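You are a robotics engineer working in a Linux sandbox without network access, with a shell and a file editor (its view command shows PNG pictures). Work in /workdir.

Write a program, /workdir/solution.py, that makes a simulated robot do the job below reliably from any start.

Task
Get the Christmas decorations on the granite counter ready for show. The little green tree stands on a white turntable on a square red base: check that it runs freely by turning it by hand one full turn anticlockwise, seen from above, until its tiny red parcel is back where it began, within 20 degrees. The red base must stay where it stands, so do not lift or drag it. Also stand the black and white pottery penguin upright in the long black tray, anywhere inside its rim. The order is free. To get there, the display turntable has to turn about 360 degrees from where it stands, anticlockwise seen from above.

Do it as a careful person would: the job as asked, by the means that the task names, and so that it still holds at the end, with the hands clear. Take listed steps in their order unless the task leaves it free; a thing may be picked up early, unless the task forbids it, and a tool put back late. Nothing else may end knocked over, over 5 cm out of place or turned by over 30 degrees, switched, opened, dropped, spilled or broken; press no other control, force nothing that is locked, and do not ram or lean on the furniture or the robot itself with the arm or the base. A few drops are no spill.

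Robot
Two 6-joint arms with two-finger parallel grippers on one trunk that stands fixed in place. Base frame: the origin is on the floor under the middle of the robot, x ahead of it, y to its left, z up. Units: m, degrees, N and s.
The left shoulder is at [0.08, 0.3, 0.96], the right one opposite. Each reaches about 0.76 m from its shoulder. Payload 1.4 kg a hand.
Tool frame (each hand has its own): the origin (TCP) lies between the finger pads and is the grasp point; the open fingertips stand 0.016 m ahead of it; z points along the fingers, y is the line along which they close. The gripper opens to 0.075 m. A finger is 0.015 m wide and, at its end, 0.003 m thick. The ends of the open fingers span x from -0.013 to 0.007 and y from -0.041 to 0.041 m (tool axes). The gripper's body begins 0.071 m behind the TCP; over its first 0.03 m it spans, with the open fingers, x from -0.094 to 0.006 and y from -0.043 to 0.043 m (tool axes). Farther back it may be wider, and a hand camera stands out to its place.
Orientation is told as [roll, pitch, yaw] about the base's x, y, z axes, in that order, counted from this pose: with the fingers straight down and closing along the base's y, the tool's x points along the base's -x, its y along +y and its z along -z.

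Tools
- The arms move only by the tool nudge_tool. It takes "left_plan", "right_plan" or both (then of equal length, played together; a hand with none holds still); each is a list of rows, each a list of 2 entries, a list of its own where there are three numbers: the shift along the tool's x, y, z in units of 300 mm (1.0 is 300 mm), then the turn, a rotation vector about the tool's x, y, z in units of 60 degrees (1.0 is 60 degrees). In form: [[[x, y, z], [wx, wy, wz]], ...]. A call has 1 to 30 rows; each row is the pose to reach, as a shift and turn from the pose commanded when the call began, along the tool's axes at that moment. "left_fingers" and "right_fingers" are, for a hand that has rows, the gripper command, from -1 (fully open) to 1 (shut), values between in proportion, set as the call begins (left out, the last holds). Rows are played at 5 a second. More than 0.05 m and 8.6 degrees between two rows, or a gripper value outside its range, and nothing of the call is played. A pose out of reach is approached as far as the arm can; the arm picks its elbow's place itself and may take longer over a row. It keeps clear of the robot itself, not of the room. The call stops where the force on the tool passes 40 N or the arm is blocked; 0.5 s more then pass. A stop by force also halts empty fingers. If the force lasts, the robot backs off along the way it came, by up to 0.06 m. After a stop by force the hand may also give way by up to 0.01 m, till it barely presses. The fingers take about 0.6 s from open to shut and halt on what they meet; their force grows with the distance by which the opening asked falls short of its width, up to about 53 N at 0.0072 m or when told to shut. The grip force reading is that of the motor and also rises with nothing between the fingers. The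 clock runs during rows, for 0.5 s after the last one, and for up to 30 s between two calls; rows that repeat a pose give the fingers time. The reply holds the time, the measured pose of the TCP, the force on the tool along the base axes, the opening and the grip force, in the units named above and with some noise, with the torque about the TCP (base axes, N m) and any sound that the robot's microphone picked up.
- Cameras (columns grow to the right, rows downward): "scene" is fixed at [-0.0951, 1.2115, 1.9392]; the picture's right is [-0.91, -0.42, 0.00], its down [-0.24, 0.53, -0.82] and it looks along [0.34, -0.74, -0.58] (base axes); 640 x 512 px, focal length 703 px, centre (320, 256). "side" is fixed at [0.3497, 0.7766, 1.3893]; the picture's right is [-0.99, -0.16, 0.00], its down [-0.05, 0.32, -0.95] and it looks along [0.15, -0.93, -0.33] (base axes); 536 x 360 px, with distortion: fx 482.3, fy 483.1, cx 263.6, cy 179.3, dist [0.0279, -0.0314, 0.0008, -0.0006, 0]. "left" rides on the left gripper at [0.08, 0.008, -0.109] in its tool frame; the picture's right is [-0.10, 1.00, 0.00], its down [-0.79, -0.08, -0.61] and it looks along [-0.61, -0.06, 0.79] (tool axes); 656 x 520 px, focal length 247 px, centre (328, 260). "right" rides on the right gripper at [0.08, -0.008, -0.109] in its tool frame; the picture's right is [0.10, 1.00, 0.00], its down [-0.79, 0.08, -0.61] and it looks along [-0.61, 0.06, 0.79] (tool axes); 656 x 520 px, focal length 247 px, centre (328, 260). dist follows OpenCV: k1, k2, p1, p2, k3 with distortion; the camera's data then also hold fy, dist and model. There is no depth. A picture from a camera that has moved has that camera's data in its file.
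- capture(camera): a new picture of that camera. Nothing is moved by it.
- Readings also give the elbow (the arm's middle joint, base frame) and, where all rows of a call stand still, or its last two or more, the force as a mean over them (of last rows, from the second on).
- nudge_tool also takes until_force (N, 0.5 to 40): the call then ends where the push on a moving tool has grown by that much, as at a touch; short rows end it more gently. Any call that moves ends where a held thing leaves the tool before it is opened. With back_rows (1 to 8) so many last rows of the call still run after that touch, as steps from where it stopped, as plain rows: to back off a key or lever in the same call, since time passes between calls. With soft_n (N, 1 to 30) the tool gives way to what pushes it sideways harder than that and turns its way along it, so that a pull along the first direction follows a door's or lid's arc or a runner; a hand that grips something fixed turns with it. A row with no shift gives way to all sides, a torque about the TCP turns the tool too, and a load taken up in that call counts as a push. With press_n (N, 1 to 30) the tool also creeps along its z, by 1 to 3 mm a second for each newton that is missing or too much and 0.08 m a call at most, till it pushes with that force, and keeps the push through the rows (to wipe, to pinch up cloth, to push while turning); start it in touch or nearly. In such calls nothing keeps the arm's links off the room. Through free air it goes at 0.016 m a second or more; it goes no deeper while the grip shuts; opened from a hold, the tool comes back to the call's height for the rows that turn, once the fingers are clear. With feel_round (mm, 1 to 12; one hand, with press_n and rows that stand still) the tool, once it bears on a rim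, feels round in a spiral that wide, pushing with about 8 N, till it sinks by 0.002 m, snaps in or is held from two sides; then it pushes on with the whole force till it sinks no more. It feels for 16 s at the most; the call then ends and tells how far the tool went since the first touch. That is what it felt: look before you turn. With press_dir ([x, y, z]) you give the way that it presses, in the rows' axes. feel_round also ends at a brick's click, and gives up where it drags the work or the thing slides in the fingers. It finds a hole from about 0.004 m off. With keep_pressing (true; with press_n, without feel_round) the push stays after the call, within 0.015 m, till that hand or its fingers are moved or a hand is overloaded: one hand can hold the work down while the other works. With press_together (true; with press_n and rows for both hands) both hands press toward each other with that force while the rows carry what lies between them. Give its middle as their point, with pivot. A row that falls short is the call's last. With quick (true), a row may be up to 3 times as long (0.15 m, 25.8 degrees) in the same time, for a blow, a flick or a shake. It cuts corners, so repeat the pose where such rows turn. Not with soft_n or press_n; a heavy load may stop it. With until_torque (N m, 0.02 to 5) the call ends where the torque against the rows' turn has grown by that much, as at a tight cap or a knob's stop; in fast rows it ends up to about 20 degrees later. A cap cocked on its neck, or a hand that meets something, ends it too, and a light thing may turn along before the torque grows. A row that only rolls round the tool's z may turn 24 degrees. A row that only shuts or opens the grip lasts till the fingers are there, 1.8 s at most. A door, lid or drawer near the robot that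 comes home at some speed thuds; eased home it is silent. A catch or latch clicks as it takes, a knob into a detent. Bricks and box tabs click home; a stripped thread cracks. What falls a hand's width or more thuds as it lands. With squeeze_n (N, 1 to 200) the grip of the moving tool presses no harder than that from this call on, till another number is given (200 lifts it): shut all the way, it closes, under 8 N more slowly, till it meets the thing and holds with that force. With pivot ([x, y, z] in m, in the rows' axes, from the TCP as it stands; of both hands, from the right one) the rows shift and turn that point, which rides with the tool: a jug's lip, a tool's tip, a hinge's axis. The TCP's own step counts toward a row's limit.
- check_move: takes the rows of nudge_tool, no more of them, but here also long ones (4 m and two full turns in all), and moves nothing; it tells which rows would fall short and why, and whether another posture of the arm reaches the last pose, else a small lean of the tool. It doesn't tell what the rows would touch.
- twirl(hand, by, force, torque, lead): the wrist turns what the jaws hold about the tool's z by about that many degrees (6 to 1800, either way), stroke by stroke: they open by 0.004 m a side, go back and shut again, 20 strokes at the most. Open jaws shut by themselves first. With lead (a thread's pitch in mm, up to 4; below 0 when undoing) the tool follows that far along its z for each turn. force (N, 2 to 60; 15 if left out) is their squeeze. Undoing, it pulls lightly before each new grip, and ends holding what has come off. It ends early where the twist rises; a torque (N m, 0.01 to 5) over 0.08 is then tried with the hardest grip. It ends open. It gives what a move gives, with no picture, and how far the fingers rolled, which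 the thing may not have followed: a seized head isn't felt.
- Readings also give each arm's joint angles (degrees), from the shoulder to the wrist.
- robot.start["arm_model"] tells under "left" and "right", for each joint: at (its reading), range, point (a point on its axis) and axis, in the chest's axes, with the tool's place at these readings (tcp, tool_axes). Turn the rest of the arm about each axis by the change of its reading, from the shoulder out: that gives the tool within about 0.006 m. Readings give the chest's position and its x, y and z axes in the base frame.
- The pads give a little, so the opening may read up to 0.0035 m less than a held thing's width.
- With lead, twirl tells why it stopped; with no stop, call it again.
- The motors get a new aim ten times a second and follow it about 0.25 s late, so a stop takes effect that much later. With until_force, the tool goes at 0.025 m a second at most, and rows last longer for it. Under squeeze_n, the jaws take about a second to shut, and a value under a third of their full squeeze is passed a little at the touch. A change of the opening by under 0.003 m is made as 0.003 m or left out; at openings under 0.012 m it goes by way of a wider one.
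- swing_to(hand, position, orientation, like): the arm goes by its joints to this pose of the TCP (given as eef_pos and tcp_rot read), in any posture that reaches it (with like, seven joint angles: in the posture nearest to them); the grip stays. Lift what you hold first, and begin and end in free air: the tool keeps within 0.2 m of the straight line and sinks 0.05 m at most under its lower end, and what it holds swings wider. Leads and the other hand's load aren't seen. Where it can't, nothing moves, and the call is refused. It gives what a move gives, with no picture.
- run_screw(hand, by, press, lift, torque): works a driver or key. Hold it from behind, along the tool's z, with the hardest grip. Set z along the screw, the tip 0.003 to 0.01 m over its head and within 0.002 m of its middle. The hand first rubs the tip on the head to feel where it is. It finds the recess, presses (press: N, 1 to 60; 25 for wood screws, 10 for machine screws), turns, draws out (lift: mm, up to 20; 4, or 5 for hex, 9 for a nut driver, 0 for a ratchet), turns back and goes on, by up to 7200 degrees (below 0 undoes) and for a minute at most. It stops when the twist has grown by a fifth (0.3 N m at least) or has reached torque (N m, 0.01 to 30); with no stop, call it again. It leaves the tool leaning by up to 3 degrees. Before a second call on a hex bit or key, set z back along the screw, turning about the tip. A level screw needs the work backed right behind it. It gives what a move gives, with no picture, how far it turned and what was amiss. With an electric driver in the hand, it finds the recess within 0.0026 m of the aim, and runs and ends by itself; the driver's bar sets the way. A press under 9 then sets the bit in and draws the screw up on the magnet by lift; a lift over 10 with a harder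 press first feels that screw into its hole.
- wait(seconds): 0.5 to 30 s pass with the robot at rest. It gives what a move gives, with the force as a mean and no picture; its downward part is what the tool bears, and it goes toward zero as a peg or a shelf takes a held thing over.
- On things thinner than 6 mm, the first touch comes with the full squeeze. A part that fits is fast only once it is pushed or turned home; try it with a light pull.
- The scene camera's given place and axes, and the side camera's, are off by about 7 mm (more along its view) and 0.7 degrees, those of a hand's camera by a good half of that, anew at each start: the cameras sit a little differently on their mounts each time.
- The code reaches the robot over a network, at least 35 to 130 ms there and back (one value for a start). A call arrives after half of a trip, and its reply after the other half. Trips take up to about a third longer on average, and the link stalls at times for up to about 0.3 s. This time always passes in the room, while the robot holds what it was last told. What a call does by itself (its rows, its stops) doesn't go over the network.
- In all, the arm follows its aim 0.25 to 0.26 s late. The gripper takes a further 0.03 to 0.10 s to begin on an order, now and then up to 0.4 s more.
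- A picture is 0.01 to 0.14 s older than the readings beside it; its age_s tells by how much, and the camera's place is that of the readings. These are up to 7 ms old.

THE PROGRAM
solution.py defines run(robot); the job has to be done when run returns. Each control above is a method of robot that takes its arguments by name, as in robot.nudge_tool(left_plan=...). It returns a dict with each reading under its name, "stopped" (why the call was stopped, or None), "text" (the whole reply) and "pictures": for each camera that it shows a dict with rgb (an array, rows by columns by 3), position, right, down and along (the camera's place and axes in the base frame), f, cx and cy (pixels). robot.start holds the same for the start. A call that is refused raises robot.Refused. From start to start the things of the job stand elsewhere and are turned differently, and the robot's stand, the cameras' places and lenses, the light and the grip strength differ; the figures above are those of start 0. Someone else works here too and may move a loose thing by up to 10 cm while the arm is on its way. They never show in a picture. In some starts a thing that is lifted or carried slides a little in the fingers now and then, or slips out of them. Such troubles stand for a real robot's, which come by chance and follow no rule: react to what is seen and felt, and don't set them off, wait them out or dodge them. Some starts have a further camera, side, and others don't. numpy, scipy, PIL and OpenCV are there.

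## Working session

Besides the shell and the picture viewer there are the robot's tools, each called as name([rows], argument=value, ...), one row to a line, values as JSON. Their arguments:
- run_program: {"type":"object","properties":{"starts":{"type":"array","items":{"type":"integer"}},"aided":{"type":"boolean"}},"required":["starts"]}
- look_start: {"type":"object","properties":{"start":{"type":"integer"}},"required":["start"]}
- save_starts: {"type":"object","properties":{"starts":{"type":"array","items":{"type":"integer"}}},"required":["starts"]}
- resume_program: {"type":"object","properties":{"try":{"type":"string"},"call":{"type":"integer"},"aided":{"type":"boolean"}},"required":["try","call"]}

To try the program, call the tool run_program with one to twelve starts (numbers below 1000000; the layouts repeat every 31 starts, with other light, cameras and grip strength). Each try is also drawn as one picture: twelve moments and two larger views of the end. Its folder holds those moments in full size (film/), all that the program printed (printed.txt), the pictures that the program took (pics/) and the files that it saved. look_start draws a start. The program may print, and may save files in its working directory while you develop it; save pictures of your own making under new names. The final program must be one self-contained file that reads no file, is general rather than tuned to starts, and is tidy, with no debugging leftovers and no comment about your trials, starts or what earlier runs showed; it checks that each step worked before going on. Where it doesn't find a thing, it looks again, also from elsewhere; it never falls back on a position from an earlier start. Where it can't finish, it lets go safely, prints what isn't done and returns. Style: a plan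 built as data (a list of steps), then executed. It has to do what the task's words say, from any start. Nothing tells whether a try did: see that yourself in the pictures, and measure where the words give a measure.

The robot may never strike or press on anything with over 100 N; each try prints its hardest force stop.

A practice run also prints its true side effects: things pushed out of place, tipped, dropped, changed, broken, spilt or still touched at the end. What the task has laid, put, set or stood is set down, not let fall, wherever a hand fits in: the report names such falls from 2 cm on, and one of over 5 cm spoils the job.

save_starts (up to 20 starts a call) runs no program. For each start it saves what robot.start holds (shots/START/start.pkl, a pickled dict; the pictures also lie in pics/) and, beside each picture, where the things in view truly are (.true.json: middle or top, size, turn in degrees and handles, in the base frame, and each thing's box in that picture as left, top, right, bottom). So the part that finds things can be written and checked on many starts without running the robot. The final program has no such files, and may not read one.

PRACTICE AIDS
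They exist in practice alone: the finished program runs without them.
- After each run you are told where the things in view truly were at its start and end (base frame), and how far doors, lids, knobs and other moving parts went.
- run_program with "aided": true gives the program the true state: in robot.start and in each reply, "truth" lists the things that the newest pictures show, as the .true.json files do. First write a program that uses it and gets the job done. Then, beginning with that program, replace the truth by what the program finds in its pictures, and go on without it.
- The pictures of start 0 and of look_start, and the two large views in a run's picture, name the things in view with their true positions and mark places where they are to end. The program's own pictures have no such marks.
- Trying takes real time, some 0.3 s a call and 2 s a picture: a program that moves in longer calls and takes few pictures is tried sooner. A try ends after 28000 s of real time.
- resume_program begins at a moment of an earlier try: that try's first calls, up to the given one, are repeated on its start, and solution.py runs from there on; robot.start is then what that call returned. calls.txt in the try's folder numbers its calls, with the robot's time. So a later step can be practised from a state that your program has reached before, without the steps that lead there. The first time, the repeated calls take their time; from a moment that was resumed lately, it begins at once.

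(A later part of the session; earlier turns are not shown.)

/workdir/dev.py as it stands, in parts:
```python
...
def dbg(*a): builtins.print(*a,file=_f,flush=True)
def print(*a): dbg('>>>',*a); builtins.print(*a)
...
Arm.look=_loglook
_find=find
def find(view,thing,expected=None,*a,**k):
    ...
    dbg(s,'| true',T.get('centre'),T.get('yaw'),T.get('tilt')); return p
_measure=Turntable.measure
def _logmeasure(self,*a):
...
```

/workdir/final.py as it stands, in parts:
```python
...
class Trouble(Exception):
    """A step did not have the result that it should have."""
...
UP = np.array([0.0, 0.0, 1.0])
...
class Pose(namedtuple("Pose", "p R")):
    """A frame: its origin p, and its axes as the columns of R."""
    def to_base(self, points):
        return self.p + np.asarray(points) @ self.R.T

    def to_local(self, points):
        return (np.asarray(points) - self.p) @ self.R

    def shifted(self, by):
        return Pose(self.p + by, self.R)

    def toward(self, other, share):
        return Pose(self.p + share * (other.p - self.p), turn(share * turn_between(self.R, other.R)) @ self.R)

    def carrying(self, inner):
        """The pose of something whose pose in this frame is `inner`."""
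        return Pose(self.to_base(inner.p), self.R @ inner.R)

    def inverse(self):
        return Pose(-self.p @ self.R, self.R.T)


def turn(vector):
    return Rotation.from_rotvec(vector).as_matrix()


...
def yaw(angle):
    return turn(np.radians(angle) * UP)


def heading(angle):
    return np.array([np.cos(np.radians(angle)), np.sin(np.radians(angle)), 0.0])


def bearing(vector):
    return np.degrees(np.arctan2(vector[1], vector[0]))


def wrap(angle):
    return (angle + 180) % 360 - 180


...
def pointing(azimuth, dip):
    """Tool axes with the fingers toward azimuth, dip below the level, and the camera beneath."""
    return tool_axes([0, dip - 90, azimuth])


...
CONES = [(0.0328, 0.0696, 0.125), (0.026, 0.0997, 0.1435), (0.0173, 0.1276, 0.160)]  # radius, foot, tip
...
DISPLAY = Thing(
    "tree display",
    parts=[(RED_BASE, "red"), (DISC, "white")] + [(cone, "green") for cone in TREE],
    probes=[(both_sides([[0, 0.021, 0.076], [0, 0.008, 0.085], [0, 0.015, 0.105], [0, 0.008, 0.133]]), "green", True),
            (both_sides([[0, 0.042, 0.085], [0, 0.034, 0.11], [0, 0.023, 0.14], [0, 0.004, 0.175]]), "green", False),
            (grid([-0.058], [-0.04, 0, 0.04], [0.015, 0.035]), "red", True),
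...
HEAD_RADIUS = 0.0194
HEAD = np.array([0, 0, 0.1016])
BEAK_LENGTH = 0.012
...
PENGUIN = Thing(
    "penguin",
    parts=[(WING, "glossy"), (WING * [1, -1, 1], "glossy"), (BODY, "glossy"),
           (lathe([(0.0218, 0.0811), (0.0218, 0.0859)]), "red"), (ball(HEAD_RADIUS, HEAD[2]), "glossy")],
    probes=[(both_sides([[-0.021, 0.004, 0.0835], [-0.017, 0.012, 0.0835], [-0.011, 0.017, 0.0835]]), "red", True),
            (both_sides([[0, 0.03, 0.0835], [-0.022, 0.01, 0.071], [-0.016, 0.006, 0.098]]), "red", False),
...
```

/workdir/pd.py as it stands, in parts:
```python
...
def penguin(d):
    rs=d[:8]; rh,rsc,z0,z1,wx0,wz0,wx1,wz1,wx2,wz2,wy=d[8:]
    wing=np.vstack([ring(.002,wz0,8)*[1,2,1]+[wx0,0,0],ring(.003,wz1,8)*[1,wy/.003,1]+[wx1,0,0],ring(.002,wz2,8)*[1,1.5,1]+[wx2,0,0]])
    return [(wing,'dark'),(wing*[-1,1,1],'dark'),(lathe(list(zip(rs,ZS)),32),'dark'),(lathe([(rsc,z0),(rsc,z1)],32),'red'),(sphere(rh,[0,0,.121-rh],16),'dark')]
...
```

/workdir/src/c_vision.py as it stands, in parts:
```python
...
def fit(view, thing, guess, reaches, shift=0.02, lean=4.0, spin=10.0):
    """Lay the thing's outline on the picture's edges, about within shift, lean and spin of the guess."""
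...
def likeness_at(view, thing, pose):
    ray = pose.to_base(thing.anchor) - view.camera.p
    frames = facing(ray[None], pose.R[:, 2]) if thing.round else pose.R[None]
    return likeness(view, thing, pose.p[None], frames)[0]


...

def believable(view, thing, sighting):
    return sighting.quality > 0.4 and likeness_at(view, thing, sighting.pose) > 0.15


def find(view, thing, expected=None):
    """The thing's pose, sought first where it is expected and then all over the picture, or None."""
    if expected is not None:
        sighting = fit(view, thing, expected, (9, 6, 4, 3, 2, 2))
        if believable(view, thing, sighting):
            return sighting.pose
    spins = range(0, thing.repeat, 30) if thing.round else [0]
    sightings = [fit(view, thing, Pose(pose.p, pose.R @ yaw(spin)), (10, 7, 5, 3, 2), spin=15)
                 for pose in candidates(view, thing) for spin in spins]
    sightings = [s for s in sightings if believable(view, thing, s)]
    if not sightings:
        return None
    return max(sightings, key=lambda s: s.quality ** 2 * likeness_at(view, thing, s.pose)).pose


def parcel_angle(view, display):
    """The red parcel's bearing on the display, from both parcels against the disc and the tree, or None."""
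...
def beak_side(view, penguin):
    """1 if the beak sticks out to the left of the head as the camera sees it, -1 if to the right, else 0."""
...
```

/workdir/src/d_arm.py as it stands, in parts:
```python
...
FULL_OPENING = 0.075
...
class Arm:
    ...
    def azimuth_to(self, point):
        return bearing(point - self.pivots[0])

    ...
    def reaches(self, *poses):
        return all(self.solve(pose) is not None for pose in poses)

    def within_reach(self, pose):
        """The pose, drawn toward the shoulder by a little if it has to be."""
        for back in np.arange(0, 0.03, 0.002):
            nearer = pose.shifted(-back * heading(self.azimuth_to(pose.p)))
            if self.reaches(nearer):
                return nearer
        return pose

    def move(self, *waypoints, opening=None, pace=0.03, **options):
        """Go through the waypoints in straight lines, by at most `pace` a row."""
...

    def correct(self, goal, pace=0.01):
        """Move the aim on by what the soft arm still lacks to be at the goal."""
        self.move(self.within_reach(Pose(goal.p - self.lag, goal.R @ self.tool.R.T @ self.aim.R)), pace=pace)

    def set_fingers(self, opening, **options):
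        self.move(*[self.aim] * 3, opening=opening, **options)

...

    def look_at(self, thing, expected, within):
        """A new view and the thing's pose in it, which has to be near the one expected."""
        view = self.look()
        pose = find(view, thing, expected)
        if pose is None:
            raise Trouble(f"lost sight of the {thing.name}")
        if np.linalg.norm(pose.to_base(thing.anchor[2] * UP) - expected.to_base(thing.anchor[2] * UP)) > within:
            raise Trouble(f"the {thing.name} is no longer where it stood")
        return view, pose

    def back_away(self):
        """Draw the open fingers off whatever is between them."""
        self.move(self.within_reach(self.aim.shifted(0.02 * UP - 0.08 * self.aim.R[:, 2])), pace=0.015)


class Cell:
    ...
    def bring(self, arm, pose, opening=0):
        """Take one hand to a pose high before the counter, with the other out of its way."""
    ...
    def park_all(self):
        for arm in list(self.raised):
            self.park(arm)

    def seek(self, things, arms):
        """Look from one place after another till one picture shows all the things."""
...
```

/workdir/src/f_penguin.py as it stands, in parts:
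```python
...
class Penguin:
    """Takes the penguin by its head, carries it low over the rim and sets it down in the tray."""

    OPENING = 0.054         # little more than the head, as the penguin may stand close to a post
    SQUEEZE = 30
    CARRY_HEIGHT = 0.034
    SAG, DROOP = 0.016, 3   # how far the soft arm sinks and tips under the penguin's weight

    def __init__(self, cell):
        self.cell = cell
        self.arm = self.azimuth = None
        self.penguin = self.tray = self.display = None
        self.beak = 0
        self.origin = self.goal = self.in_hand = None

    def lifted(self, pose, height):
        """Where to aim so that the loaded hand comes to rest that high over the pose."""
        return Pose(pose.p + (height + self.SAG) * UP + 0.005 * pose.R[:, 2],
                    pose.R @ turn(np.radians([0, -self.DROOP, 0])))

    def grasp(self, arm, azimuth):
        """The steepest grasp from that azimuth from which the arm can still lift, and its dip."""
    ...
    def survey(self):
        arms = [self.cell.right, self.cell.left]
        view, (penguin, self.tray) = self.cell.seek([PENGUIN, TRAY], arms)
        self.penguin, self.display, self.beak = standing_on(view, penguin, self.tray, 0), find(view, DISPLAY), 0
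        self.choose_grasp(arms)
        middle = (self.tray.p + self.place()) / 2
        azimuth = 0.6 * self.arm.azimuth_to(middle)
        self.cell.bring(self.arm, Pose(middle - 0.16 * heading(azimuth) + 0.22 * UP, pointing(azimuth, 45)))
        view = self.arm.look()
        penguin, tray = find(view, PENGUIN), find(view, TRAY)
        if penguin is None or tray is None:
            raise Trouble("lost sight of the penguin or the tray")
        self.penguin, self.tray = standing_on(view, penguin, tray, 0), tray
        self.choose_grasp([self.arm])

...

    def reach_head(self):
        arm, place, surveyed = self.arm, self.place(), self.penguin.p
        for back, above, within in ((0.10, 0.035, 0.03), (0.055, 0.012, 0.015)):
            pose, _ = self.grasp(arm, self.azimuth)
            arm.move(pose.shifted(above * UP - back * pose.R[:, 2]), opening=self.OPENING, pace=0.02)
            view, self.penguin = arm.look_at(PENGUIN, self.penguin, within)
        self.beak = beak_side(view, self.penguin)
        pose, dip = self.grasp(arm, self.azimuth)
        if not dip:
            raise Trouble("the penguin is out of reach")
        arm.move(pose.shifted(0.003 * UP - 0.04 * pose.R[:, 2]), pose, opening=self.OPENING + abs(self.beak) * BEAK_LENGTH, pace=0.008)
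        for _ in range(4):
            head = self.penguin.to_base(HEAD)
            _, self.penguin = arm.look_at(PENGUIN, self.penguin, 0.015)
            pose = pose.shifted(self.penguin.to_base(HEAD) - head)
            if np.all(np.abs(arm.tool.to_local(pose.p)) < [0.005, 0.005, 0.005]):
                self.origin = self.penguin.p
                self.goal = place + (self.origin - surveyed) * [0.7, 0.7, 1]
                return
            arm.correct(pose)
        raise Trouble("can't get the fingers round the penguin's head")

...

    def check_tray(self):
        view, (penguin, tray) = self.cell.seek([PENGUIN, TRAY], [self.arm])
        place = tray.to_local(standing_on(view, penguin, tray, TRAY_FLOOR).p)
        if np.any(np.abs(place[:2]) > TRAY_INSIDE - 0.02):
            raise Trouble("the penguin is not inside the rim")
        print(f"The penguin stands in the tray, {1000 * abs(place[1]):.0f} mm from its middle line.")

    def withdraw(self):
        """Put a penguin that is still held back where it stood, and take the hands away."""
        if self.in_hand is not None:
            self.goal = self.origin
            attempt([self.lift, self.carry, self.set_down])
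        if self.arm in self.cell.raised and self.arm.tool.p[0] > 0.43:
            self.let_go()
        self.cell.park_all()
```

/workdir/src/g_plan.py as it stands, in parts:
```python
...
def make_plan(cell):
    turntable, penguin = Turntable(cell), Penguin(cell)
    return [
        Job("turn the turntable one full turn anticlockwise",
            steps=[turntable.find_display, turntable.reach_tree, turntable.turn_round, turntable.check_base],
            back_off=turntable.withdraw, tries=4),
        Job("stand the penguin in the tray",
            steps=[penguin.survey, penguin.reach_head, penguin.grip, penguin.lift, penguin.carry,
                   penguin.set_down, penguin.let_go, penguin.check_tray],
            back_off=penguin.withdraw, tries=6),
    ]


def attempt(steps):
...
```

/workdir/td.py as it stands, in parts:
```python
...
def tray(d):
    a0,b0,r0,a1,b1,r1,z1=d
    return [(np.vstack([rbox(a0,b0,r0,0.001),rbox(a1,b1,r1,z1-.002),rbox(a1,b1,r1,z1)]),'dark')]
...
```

```bash
cd /workdir && cat runs/008_start11/out.txt | cut -c1-250 | sed -n '/survey/,$p' | head -70;  cat runs/008_start26/out.txt | cut -c1-220 | head -32
```

```text
#48 t=93.6 survey/seek/bring r at [ 0.3099 -0.2095  0.9968] dip 81 az -0 lag [-0.1  0.5 -3.2] [ 0.   0.6 -0.1] F [2.3, -1.0, -1.0] w 0.0 g 39.8 el 100.2 
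#49 t=96.2 survey/seek/bring r at [ 0.3799 -0.1706  1.1465] dip 46 az 12 lag [-0.1 -0.6 -3.5] [-0.1  0.8 -0.1] F [-0.7, -1.2, -2.4] w 0.0 g 39.9 el 79.0 
    find penguin: [ 0.6802 -0.1525  0.9277] tilt 2 q 0.89 l 0.82 head in tool [-133.3  -42.2  293. ] | true [0.673, -0.154, 0.994] -163.0 0
    find tray: [ 0.5563 -0.2461  0.933 ] tilt 2 q 0.85 l 0.70 | true [0.55, -0.245, 0.945] -90.0 0
    find tree display: [0.5449 0.0682 0.9248] tilt 1 q 0.98 l 0.67 | true [0.548, 0.069, 0.959] -90.0 0
    GRASP right az 3 dip 26 clear 0.140 penguin [ 0.6787 -0.1523  0.9282] place [ 0.554  -0.1554  0.9346]
#51 t=100.7 survey/bring r at [ 0.396  -0.2184  1.1483] dip 46 az 6 lag [-0.3  1.3 -5.5] [-0.4  0.7 -0.2] F [1.4, 0.8, 0.2] w 0.0 g 39.3 el 78.7 
    find penguin: [ 0.6825 -0.1536  0.924 ] tilt 2 q 0.89 l 0.83 head in tool [-125.7   34.4  294. ] | true [0.673, -0.154, 0.994] -163.0 0
    find tray: [ 0.555  -0.2477  0.9314] tilt 2 q 0.86 l 0.83 | true [0.55, -0.245, 0.945] -90.0 0
    GRASP right az 3 dip 26 clear 0.138 penguin [ 0.676  -0.155   0.9266] place [ 0.5532 -0.1573  0.933 ]
#53 t=105.7 reach_head r at [ 0.5841 -0.1579  1.1063] dip 28 az 2 lag [-3.3 -1.6 -0.2] [ 0.   0.7 -0.1] F [-5.3, -1.4, -3.1] w 0.0542 g 0.0 el 72.6 
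    find penguin: [ 0.6675 -0.1574  0.9321] tilt 4 q 0.75 l 0.58 head in tool [ 22.6  -0.7 113.1] | true [0.673, -0.154, 0.994] -163.0 0
#55 t=107.2 reach_head r at [ 0.6197 -0.1576  1.0702] dip 28 az 2 lag [-2.7  0.2  1.8] [-0.1  0.6 -0.2] F [-3.3, 0.0, -0.6] w 0.0542 g 0.1 el 71.0 
    find penguin: [ 0.6712 -0.1602  0.932 ] tilt 3 q 0.55 l 0.51 head in tool [ 6.6 -2.1 66.4] | true [0.673, -0.154, 0.994] -163.0 0
    BEAK 1 -77
#57 t=109.9 reach_head r at [ 0.67   -0.1518  1.0343] dip 27 az 2 lag [-2.9  0.1  3.2] [-0.1 -0.2 -0.4] F [-6.5, -1.7, -1.9] w 0.0664 g 0.0 el 60.9 
    find penguin: [ 0.6726 -0.1605  0.9335] tilt 3 q 0.47 l 0.54 head in tool [-3.4 -4.7  5.7] | true [0.673, -0.154, 0.994] -163.0 0
#59 t=112.2 grip r at [ 0.6705 -0.1516  1.0345] dip 27 az 2 lag [-2.4  0.3  3.4] [ 0.  -0.3 -0.2] F [-4.1, -0.6, -0.1] w 0.0525 g 27.7 el 60.8 
    find penguin: [ 0.6735 -0.1605  0.9339] tilt 3 q 0.46 l 0.56 head in tool [-3.5 -4.9  5.2] | true [0.673, -0.154, 0.995] -163.0 0
#61 t=114.4 lift r at [ 0.6683 -0.1514  1.0662] dip 27 az 2 lag [ -6.7   0.  -16. ] [-0.7  3.2  0.2] F [-6.8, -2.4, -4.1] w 0.0519 g 24.8 el 51.5 
    find penguin: [ 0.6695 -0.1618  0.9653] tilt 4 q 0.46 l 0.51 head in tool [-1.8 -4.7  2.7] | true [0.671, -0.155, 1.025] -161.0 1
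    find penguin: [ 0.6694 -0.1618  0.9653] tilt 4 q 0.46 l 0.51 head in tool [-2.1 -4.4  3.3] | true [0.671, -0.155, 1.025] -161.0 1
#64 t=117.1 carry/hold_over r at [ 0.5511 -0.1553  1.0595] dip 28 az 3 lag [ -4.2  -1.  -25.2] [-1.6  4.4  0.5] F [5.4, 0.9, -0.9] w 0.0519 g 25.1 el 93.9 
    find penguin: [ 0.5545 -0.1628  0.9584] tilt 3 q 0.58 l 0.50 head in tool [-3.2 -4.5  5.4] | true [0.554, -0.159, 1.02] -161.0 1
#66 t=118.2 carry/hold_over r at [ 0.5482 -0.1546  1.0691] dip 27 az 3 lag [ -2.3  -1.3 -24.7] [-1.6  4.1  0.4] F [3.2, 1.0, -1.3] w 0.0519 g 25.5 el 94.0 
    find penguin: [ 0.5533 -0.1614  0.9681] tilt 2 q 0.61 l 0.49 head in tool [-3.4 -4.7  5.8] | true [0.552, -0.158, 1.03] -161.0 2
#68 t=120.2 set_down r at [ 0.5426 -0.1561  1.042 ] dip 27 az 3 lag [ -5.5  -3.2 -23.5] [-1.6  4.5  0.4] F [4.5, 0.2, -1.2] w 0.0519 g 25.4 el 100.4 
#69 t=121.2 set_down r at [ 0.5431 -0.1559  1.0388] dip 27 az 3 lag [ -5.   -3.  -21.7] [-1.5  4.2  0.4] F [2.8, 1.4, -0.8] w 0.0519 g 25.6 el 101.3 
#70 t=122.1 set_down r at [ 0.5445 -0.1551  1.0385] dip 26 az 3 lag [ -3.6  -2.2 -17. ] [-1.3  3.6  0.3] F [4.2, 0.2, -0.2] w 0.0519 g 25.6 el 102.0 
#71 t=123.7 set_down r at [ 0.5461 -0.1554  1.0379] dip 25 az 3 lag [ -2.   -2.5 -12.6] [-1.1  2.6  0.1] F [4.8, 1.7, 0.0] w 0.0519 g 28.8 el 102.9 
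#72 t=124.7 set_down r at [ 0.5469 -0.1563  1.0373] dip 25 az 3 lag [ 0.8 -0.9 -0.6] [ 0.  -0.1 -0.2] F [-0.8, 0.3, 0.8] w 0.0519 g 28.4 el 103.1 
    find penguin: [ 0.5515 -0.1625  0.9366] tilt 1 q 0.44 l 0.57 head in tool [-1.8 -5.7  1.8] | true [0.55, -0.158, 0.999] -161.0 0
#74 t=126.4 let_go r at [ 0.5463 -0.1557  1.0374] dip 25 az 3 lag [ 0.2 -0.3 -0.5] [ 0.  -0.1 -0.1] F [-1.1, 0.6, -0.8] w 0.0658 g 0.0 el 103.0 
#75 t=128.6 let_go r at [ 0.4777 -0.1582  1.0919] dip 25 az 3 lag [3.9 1.  0.1] [ 0.2 -0.5  0.2] F [2.5, 0.7, 1.9] w 0.0658 g 0.0 el 106.3 
#76 t=130.7 check_tray/seek/bring r at [ 0.3796 -0.1706  1.1485] dip 45 az 12 lag [-0.4 -0.6 -1.5] [-0.  -0.3 -0.2] F [-0.4, -0.3, -0.6] w 0.0159 g 0.1 el 80.1 
    find penguin: [ 0.5568 -0.1582  0.9317] tilt 1 q 0.68 l 0.85 head in tool [-42.8 -24.  207.1] | true [0.55, -0.158, 0.998] -161.0 0
    find tray: [ 0.5467 -0.2456  0.9328] tilt 2 q 0.82 l 0.57 | true [0.539, -0.245, 0.945] -87.0 0
>>> The penguin stands in the tray, 11 mm from its middle line.
#78 t=134.9 withdraw/park_all/park r at [ 0.3101 -0.2095  1.0032] dip 79 az -2 lag [0.1 0.5 3.2] [-0.4 -0.9  0.2] F [1.1, 1.6, 2.0] w 0.0 g 12.8 el 99.9 
#1 t=2.0 find_display/seek/bring l at [0.3109 0.2714 0.9974] dip 80 az -2 lag [ 0.9  1.4 -2.6] [-0.3  0.3 -0.3] F [0.2, 1.0, -1.9] w 0.0 g 44.8 el 103.2 
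#2 t=4.4 find_display/seek/bring l at [0.3787 0.2406 1.1446] dip 46 az -5 lag [-1.3  0.6 -5.4] [-0.2  1.1  0.1] F [-0.6, -0.2, -2.4] w 0.0 g 44.4 el 83.4 
    find tree display: [0.5977 0.3355 0.918 ] tilt 3 q 0.98 l 1.00 | true [0.6, 0.332, 0.959] -90.0 0
#4 t=7.5 reach_tree/bring l at [0.5207 0.2552 1.1202] dip 35 az 43 lag [-1.9  0.4  2.5] [-0.4 -0.3 -0.4] F [-4.2, 2.7, -4.1] w 0.075 g 0.0 el 52.2 
    find tree display: [0.5904 0.3397 0.925 ] tilt 5 q 0.98 l 0.77 | true [0.6, 0.332, 0.959] -90.0 0
#6 t=9.1 reach_tree l at [0.5624 0.3015 1.0864] dip 36 az 45 lag [-3.7 -0.4  3.4] [ 0.2 -0.6  0.4] F [-0.6, -0.4, 0.2] w 0.075 g 0.1 el 52.3 
    find tree display: [0.5912 0.3391 0.9257] tilt 5 q 0.97 l 0.80 | true [0.6, 0.332, 0.959] -90.0 0
#8 t=11.0 reach_tree l at [0.5951 0.3328 1.0548] dip 37 az 45 lag [-3.5 -0.6  3.7] [ 0.3  0.  -0. ] F [-3.9, -0.1, -2.0] w 0.075 g 0.1 el 51.4 
    find tree display: [0.5931 0.3377 0.9267] tilt 5 q 0.97 l 0.54 | true [0.6, 0.332, 0.959] -90.0 0
    TURNED 0.0 true 0.0 base [0.6, 0.332, 0.959] 0
#10 t=15.1 turn_round/stroke/swing l at [0.5995 0.3337 1.0556] dip 39 az -30 lag [-0.8 -1.7  3.4] [ 0.2 -0.6  0.2] F [-3.6, -1.1, -1.8] w 0.075 g 0.0 el 53.8 
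    find tree display: [0.6002 0.3347 0.9263] tilt 2 q 0.96 l 0.54 | true [0.6, 0.332, 0.959] -90.0 0
#12 t=16.2 turn_round/stroke l at [0.603  0.3328 1.0445] dip 38 az -30 lag [ 0.9 -0.4 -7.5] [0.1 1.2 0.2] F [4.5, 0.5, 0.6] w 0.075 g 0.0 el 58.0 
#13 t=20.2 turn_round/stroke l at [0.6061 0.3309 1.0504] dip 37 az -31 lag [ 4.  -2.3 -1.6] [-0.2 -0.5 -0.4] F [3.3, 0.2, 1.2] w 0.0354 g 8.0 el 58.4 
#14 t=24.0 turn_round/stroke/swing l at [0.6002 0.3315 1.0516] dip 37 az 44 lag [-0.4 -1.  -0.5] [-0.3  0.  -0.5] F [-6.0, 2.6, -3.3] w 0.0352 g 6.9 el 49.9 
#15 t=25.5 turn_round/stroke l at [0.6001 0.3316 1.0534] dip 37 az 44 lag [-0.5 -0.9  1.3] [-0.4  0.1 -0.5] F [-4.7, 1.5, -2.8] w 0.075 g 0.0 el 48.9 
    find tree display: [0.5891 0.3336 0.9276] tilt 5 q 0.96 l 0.54 | true [0.596, 0.33, 0.959] -92.0 0
    TURNED 73.4 true 74.8 base [0.596, 0.33, 0.959] 0
#17 t=29.5 turn_round/stroke/swing l at [0.5958 0.3304 1.056 ] dip 39 az -30 lag [-0.4 -1.   2.9] [ 0.3 -0.4  0.2] F [-10.5, -3.4, -5.5] w 0.075 g 0.0 el 55.9 
    find tree display: [0.5962 0.3325 0.9261] tilt 2 q 0.95 l 0.54 | true [0.596, 0.33, 0.959] -92.0 0
#19 t=30.6 turn_round/stroke l at [0.5987 0.331  1.0444] dip 38 az -30 lag [ 0.9 -0.3 -7.5] [ 0.1  1.  -0.2] F [4.5, -0.1, 1.5] w 0.075 g 0.0 el 60.9 
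#20 t=35.0 turn_round/stroke l at [0.6011 0.3301 1.0513] dip 36 az -30 lag [ 3.3 -1.2 -0.6] [-0.3 -0.6 -0.5] F [0.8, -0.5, -1.6] w 0.0352 g 11.3 el 61.3 
#21 t=38.8 turn_round/stroke/swing l at [0.5959 0.329  1.0521] dip 37 az 44 lag [-0.6  0.5 -0.9] [-0.2 -0.  -0.6] F [-5.3, 1.7, -3.3] w 0.0352 g 11.3 el 52.0 
#22 t=40.4 turn_round/stroke l at [0.5963 0.3288 1.055 ] dip 37 az 44 lag [-0.2  0.3  2. ] [-0.3 -0.2 -0.4] F [-5.3, 1.6, -2.3] w 0.075 g 0.0 el 50.8 
    find tree display: [0.5856 0.3319 0.9274] tilt 5 q 0.99 l 0.54 | true [0.592, 0.328, 0.959] -94.0 0
    TURNED 146.0 true 148.6 base [0.592, 0.328, 0.959] 0
#24 t=44.5 turn_round/stroke/swing l at [0.5917 0.3284 1.056 ] dip 39 az -29 lag [-0.9 -1.1  3.1] [ 0.1 -0.3  0.4] F [-5.1, -1.5, -3.2] w 0.075 g 0.0 el 58.5 
    find tree display: [0.5927 0.3309 0.9265] tilt 2 q 0.97 l 0.54 | true [0.592, 0.328, 0.959] -94.0 0
#26 t=45.6 turn_round/stroke l at [0.5951 0.3293 1.0435] dip 38 az -30 lag [ 0.9 -0.4 -8.8] [0.1 1.2 0.1] F [6.2, 0.9, 2.1] w 0.075 g 0.1 el 63.0 
#27 t=49.8 turn_round/stroke l at [0.5983 0.3277 1.0502] dip 36 az -30 lag [ 4.1 -2.  -2.1] [-0.4 -0.5 -0.4] F [5.3, 0.8, 1.6] w 0.0352 g 11.3 el 63.3 
#28 t=53.5 turn_round/stroke/swing l at [0.5905 0.3281 1.0521] dip 38 az 45 lag [-2.4  1.5 -0.7] [-0.4  0.5 -0.2] F [6.2, 0.0, 2.8] w 0.0352 g 10.4 el 52.8 
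#29 t=55.5 turn_round/stroke l at [0.5907 0.3281 1.052 ] dip 38 az 45 lag [-2.2  1.5 -0.8] [-0.5  0.6 -0.2] F [-5.6, 1.3, -3.3] w 0.075 g 0.0 el 52.6 
```

```bash
cd /workdir && cp -r src src_v2 && python - <<'E'
import re
def sub(f,a,b):
    s=open(f).read(); assert s.count(a)==1,(f,a,s.count(a)); open(f,'w').write(s.replace(a,b))
# ---- vision
f='src/c_vision.py'
sub(f,'''def believable(view, thing, sighting):
    return sighting.quality > 0.4 and likeness_at(view, thing, sighting.pose) > 0.15


def find(view, thing, expected=None):
    """The thing's pose, sought first where it is expected and then all over the picture, or None."""
    if expected is not None:
        sighting = fit(view, thing, expected, (9, 6, 4, 3, 2, 2))
        if believable(view, thing, sighting):
            return sighting.pose
    spins''','''def follow(view, thing, expected, **leeway):
    """The thing's pose if it is about where it is expected, or None."""
    sighting = fit(view, thing, expected, (9, 6, 4, 3, 2, 2), **leeway)
    return sighting.pose if sighting.quality > 0.3 and likeness_at(view, thing, sighting.pose) > 0.12 else None


def find(view, thing):
    """The thing's pose, sought all over the picture, or None."""
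    spins''')
sub(f,"if believable(view, thing, s)]","if s.quality > 0.4 and likeness_at(view, thing, s.pose) > 0.15]")
# ---- arm
f='src/d_arm.py'
sub(f,'''    def within_reach(self, pose):
        """The pose, drawn toward the shoulder by a little if it has to be."""
        for back in np.arange(0, 0.03, 0.002):
''','''    def within_reach(self, pose, limit=0.03):
        """The pose, drawn toward the shoulder by a little if it has to be."""
        for back in np.linspace(0, limit, 16):
''')
sub(f,'''    def look_at(self, thing, expected, within):
        """A new view and the thing's pose in it, which has to be near the one expected."""
        view = self.look()
        pose = find(view, thing, expected)
''','''    def look_at(self, thing, expected, within):
        """A new view and the thing's pose in it, which has to be near the one expected."""
        view = self.look()
        pose = (within < 0.03 and follow(view, thing, expected)) or find(view, thing)
''')
sub(f,'''    def correct(self, goal, pace=0.01):
        """Move the aim on by what the soft arm still lacks to be at the goal."""
        self.move(self.within_reach(Pose(goal.p - self.lag, goal.R @ self.tool.R.T @ self.aim.R)), pace=pace)
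''','''    def aim_for(self, goal):
        """The aim moved on by what the soft arm still lacks to be at the goal."""
        return self.within_reach(Pose(goal.p - self.lag, goal.R @ self.tool.R.T @ self.aim.R))
''')
E
cat > src/e_turn.py <<'E'
# ---------------------------------------------------------------- turning the turntable

PAD = np.array([-0.003, 0, 0.001])      # the middle of the finger pads, tool frame


class Turntable:
    """Pinches the tree's top tier lightly and swings the hand round it, as often as a full turn takes."""

    TIER_RADIUS, TIER_HEIGHT = CONES[-1][:2]
    SQUEEZE = 10
    TOLERANCE = 5

    def __init__(self, cell):
        self.cell = cell
        self.arm = self.dip = self.span = self.end = None
        self.display = self.stand = self.first_angle = None
        self.turned = 0.0

    def pose(self, azimuth, back=0.0):
        """The tool's pose with the tier between the pads, or that far back from it."""
        R = self.display.R @ pointing(azimuth - bearing(self.display.R[:, 0]), self.dip)
        return Pose(self.display.to_base(self.TIER_HEIGHT * UP) - R @ (PAD + [0, 0, back]), R)

    def swing(self, tool, angle, display_at_end):
        """Go round the tree, which the arm's readings put in a slightly different place from each side."""
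        around = self.display.inverse().carrying(tool)
        self.arm.move(*[self.display.toward(display_at_end, share).carrying(Pose(np.zeros(3), yaw(share * angle))).carrying(around)
                        for share in np.linspace(0, 1, int(abs(angle) / 5) + 2)[1:]])

    def adopt(self, display):
        """Keep the frame of the square base turned the same way from one sighting to the next."""
        before = 0 if self.display is None else bearing(self.display.R[:, 0])
        self.display = Pose(display.p, display.R @ yaw(90 * round((before - bearing(display.R[:, 0])) / 90)))

    def look(self, within=0.025):
        view, display = self.arm.look_at(DISPLAY, self.display, within)
        self.adopt(display)
        return view

    def find_display(self):
        _, (display,) = self.cell.seek([DISPLAY], [self.cell.left, self.cell.right])
        self.adopt(display)
        arms = [self.cell.left, self.cell.right][::1 if display.p[1] > 0 else -1]
        for self.dip, self.span in ((35, 76), (30, 76), (30, 63), (22, 63), (15, 47)):
            for self.arm in arms:
                self.end = self.arm.azimuth_to(display.p) + self.span / 2
                if self.arm.reaches(*[self.pose(azimuth, -0.02) for azimuth in (self.end - self.span, self.end)]):
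                    return
        raise Trouble("the turntable is out of reach")

    def reach_tree(self):
        self.cell.bring(self.arm, self.pose(self.end, 0.13), FULL_OPENING)
        self.look(within=0.06)
        self.arm.move(self.pose(self.end, 0.055))
        self.look()
        self.arm.move(self.pose(self.end), pace=0.012)
        self.measure(0)
        self.stand = self.display

    def measure(self, expected):
        """Update how far the disc has turned; `expected` is the change since the last measure."""
        self.turned += expected
        angle = parcel_angle(self.look(), self.display)
        if angle is None:
            self.arm.move(self.pose(self.end, 0.06))
            angle = parcel_angle(self.look(), self.display)
            self.arm.move(self.pose(self.end), pace=0.012)
        if angle is None:
            raise Trouble("can't make out the parcels")
        if self.first_angle is None:
            self.first_angle = angle
        self.turned += wrap(angle - self.first_angle - self.turned)

    def pinch(self):
        """Shut the fingers on the tier from both sides alike, so that the light base isn't pushed."""
        arm = self.arm
        self.look()
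        aside = arm.tool.to_local(self.display.to_base(self.TIER_HEIGHT * UP))[1]
        if abs(aside) > 0.002:
            arm.move(arm.aim.shifted(aside * arm.aim.R[:, 1]))
        arm.set_fingers(0, squeeze_n=self.SQUEEZE)
        if abs(arm.opening - 2 * self.TIER_RADIUS) > 0.012:
            raise Trouble("the fingers have missed the tree's top tier")
        self.look()

    def stroke(self, angle):
        """Swing back with open fingers, pinch, and swing forward by the angle."""
        self.swing(self.pose(self.end), -angle, self.display)
        self.pinch()
        self.swing(self.arm.tool, angle, self.stand)
        self.arm.set_fingers(FULL_OPENING)
        self.measure(angle)

    def turn_round(self):
        for _ in range(12):
            remaining = 360 - self.turned
            if abs(remaining) < self.TOLERANCE:
                return
            self.stroke(max(remaining / np.ceil(abs(remaining) / self.span), -8))
        raise Trouble(f"the turntable has turned by {self.turned:.0f} degrees")

    def check_base(self):
        shift = np.linalg.norm((self.display.p - self.stand.p)[:2])
        print(f"The turntable has turned by {self.turned:.0f} degrees; its base is {1000 * shift:.0f} mm from where it stood.")

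    def withdraw(self):
        if self.arm in self.cell.raised:
            self.arm.set_fingers(FULL_OPENING)
            self.arm.back_away()
        self.cell.park_all()


E
python - <<'E'
def sub(f,a,b):
    s=open(f).read(); assert s.count(a)==1,(f,a,s.count(a)); open(f,'w').write(s.replace(a,b))
f='/workdir/src/f_penguin.py'
sub(f,'''    SAG, DROOP = 0.016, 3   # how far the soft arm sinks and tips under the penguin's weight
''','''    SAG, DROOP = 0.016, 3   # how far the soft arm sinks and tips under the penguin's weight
    PLAY = 0.009            # how much friction holds the hand up as it reaches out, and lets it down as it draws in
''')
sub(f,'''        self.origin = self.goal = self.in_hand = None
''','''        self.origin = self.goal = self.in_hand = None
        self.close_by = False
''')
sub(f,'''        self.cell.bring(self.arm, Pose(middle - 0.16 * heading(azimuth) + 0.22 * UP, pointing(azimuth, 45)))
''','''        self.cell.bring(self.arm, self.arm.within_reach(Pose(middle - 0.16 * heading(azimuth) + 0.22 * UP, pointing(azimuth, 45)), 0.1))
''')
s=open(f).read()
a=s.index('    def reach_head'); b=s.index('    def check_tray')
s=s[:a]+'''    def approach(self):
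        """Come up to the head in stages, keeping the goal in step with where the readings put the penguin."""
        arm, place, surveyed = self.arm, self.place(), self.penguin.p
        self.close_by = True
        for back, above, within in ((0.10, 0.035, 0.04), (0.055, 0.012, 0.025)):
            pose, _ = self.grasp(arm, self.azimuth)
            arm.move(pose.shifted(above * UP - back * pose.R[:, 2]), opening=self.OPENING, pace=0.02)
            view, self.penguin = arm.look_at(PENGUIN, self.penguin, within)
        if np.linalg.norm((self.penguin.p - surveyed)[:2]) > 0.022:
            raise Trouble("the penguin is no longer where it stood")
        self.goal = place + (self.penguin.p - surveyed) * [0.7, 0.7, 1]
        self.beak = beak_side(view, self.penguin)

    def reach_head(self):
        """Put the fingers round the head. Small steps stick and jump, so a miss is mended by coming in anew."""
        arm, head = self.arm, self.penguin.to_base(HEAD)
        pose, dip = self.grasp(arm, self.azimuth)
        if not dip:
            raise Trouble("the penguin is out of reach")
        aim = pose.shifted(0.002 * pose.R[:, 2] - self.PLAY / 2 * UP)
        for tolerance in ([0.005, 0.003, 0.006], [0.006, 0.005, 0.007], [0.007, 0.008, 0.008]):
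            arm.move(aim.shifted(0.003 * UP - 0.04 * aim.R[:, 2]), arm.within_reach(aim),
                     opening=self.OPENING + abs(self.beak) * BEAK_LENGTH, pace=0.008)
            _, self.penguin = arm.look_at(PENGUIN, self.penguin, 0.015)
            miss = pose.p + self.penguin.to_base(HEAD) - head - arm.tool.p
            if np.all(np.abs(miss @ pose.R) < tolerance):
                self.origin = self.penguin.to_base(HEAD) - self.tray.R @ HEAD
                return
            aim = aim.shifted(miss)
        raise Trouble("can't get the fingers round the penguin's head")

    def holding(self):
        return self.in_hand is not None and self.arm.opening > 1.7 * HEAD_RADIUS

    def look_at_load(self):
        """Find how the penguin hangs in the fingers; if the picture doesn't tell, it hangs as before."""
        if not self.holding():
            raise Trouble("the penguin is not in the fingers")
        tool = self.arm.tool
        expected = tool.carrying(self.in_hand)
        self.penguin = follow(self.arm.look(), PENGUIN, expected, shift=(0.003, 0.003, 0.006)) or expected
        self.in_hand = tool.inverse().carrying(self.penguin)

    def upright_at(self, foot):
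        """Where to aim so that the penguin stands upright with its foot there."""
        R = turn(np.cross(self.penguin.R[:, 2], self.tray.R[:, 2])) @ self.penguin.R
        return self.arm.aim_for(Pose(foot, R).carrying(self.in_hand.inverse()))

    def grip(self):
        self.in_hand = self.arm.tool.inverse().carrying(self.penguin)
        self.arm.set_fingers(0, squeeze_n=self.SQUEEZE)
        self.look_at_load()

    def over(self, place):
        return np.r_[place[:2], self.origin[2] + self.CARRY_HEIGHT]

    def lift(self):
        arm, tool = self.arm, self.arm.tool
        arm.move(*[arm.within_reach(self.lifted(tool, height)) for height in (0, self.CARRY_HEIGHT)], pace=0.01)
        self.look_at_load()
        if self.penguin.p[2] - self.origin[2] < 0.005:
            raise Trouble("the penguin hasn't come up with the hand")

    def carry(self):
        """Bring the penguin over the goal, just high enough to pass the tray's rim."""
        arm, foot = self.arm, self.over(self.goal)
        there = self.upright_at(foot + self.PLAY * UP)
        rise = arm.aim.toward(there, 0.1)
        arm.move(arm.within_reach(rise.shifted((there.p - rise.p)[2] * UP)), there, pace=0.015)
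        for _ in range(3):
            self.look_at_load()
            if np.linalg.norm((foot - self.penguin.p)[:2]) < 0.012:
                return
            arm.move(self.upright_at(foot), pace=0.015)
        raise Trouble("can't bring the penguin to where it has to go")

    def set_down(self):
        """Lower the penguin till the hand sinks no more, and let the tray take its whole weight."""
        arm = self.arm
        arm.move(self.upright_at(self.goal), pace=0.006)
        self.lower()
        self.look_at_load()
        if self.penguin.p[2] - self.goal[2] > 0.011:
            raise Trouble("the penguin doesn't come to rest where it should")

    def lower(self):
        arm, stalls = self.arm, 0
        for _ in range(20):
            height = arm.tool.p[2]
            arm.move(arm.aim.shifted(-0.005 * UP))
            stalls = stalls + 1 if height - arm.tool.p[2] < 0.0015 else 0
            if stalls == 2:
                break
        arm.move(arm.within_reach(arm.tool))

    def let_go(self):
        self.arm.set_fingers(self.OPENING + BEAK_LENGTH)
        self.in_hand, self.close_by = None, False
        self.arm.back_away()

'''+s[b:]
a=s.index('    def withdraw')
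s=s[:a]+'''    def withdraw(self):
        """Put a penguin that is still held back where it stood, and take the hands away."""
        if self.holding():
            self.goal = self.origin
            if not attempt([self.carry, self.set_down]) and self.holding():
                attempt([self.lower])
        if self.close_by:
            self.let_go()
        self.cell.park_all()


'''
open(f,'w').write(s)
sub('/workdir/src/g_plan.py','''penguin.survey, penguin.reach_head, penguin.grip, penguin.lift, penguin.carry,
                   penguin.set_down,''','''penguin.survey, penguin.approach, penguin.reach_head, penguin.grip, penguin.lift,
                   penguin.carry, penguin.set_down,''')
f='/workdir/dev.py'
s=open(f).read()
a=s.index('_find=find'); b=s.index('_measure=')
s=s[:a]+'''def _logged(fn,name):
    def g(view,thing,*a,**k):
        p=fn(view,thing,*a,**k); T=_TRUTH.get({'tree display':'turning tree display','penguin':'pottery penguin','tray':'long black tray'}[thing.name],{})
        s=f"    {name} {thing.name}: "
        if p is None: s+='NONE'
        else:
            s+=f"{p.p} tilt {np.degrees(np.arccos(p.R[2,2])):.0f} q {fit(view,thing,p,(2,)).quality:.2f} l {likeness_at(view,thing,p):.2f}"
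            if thing is PENGUIN: s+=f" head in tool {((view.arm.tool.to_local(p.to_base(HEAD)))*1000).round(1)}"
            if thing is DISPLAY: s+=f" tier in tool {((view.arm.tool.to_local(p.to_base([0,0,.1276])))*1000).round(1)}"
        dbg(s,'| true',T.get('centre'),T.get('yaw'),T.get('tilt')); return p
    return g
find=_logged(find,'find'); follow=_logged(follow,'follow')
'''+s[b:]
open(f,'w').write(s)
E
sh mk.sh; wc -l final.py
```

```text
952 final.py
```

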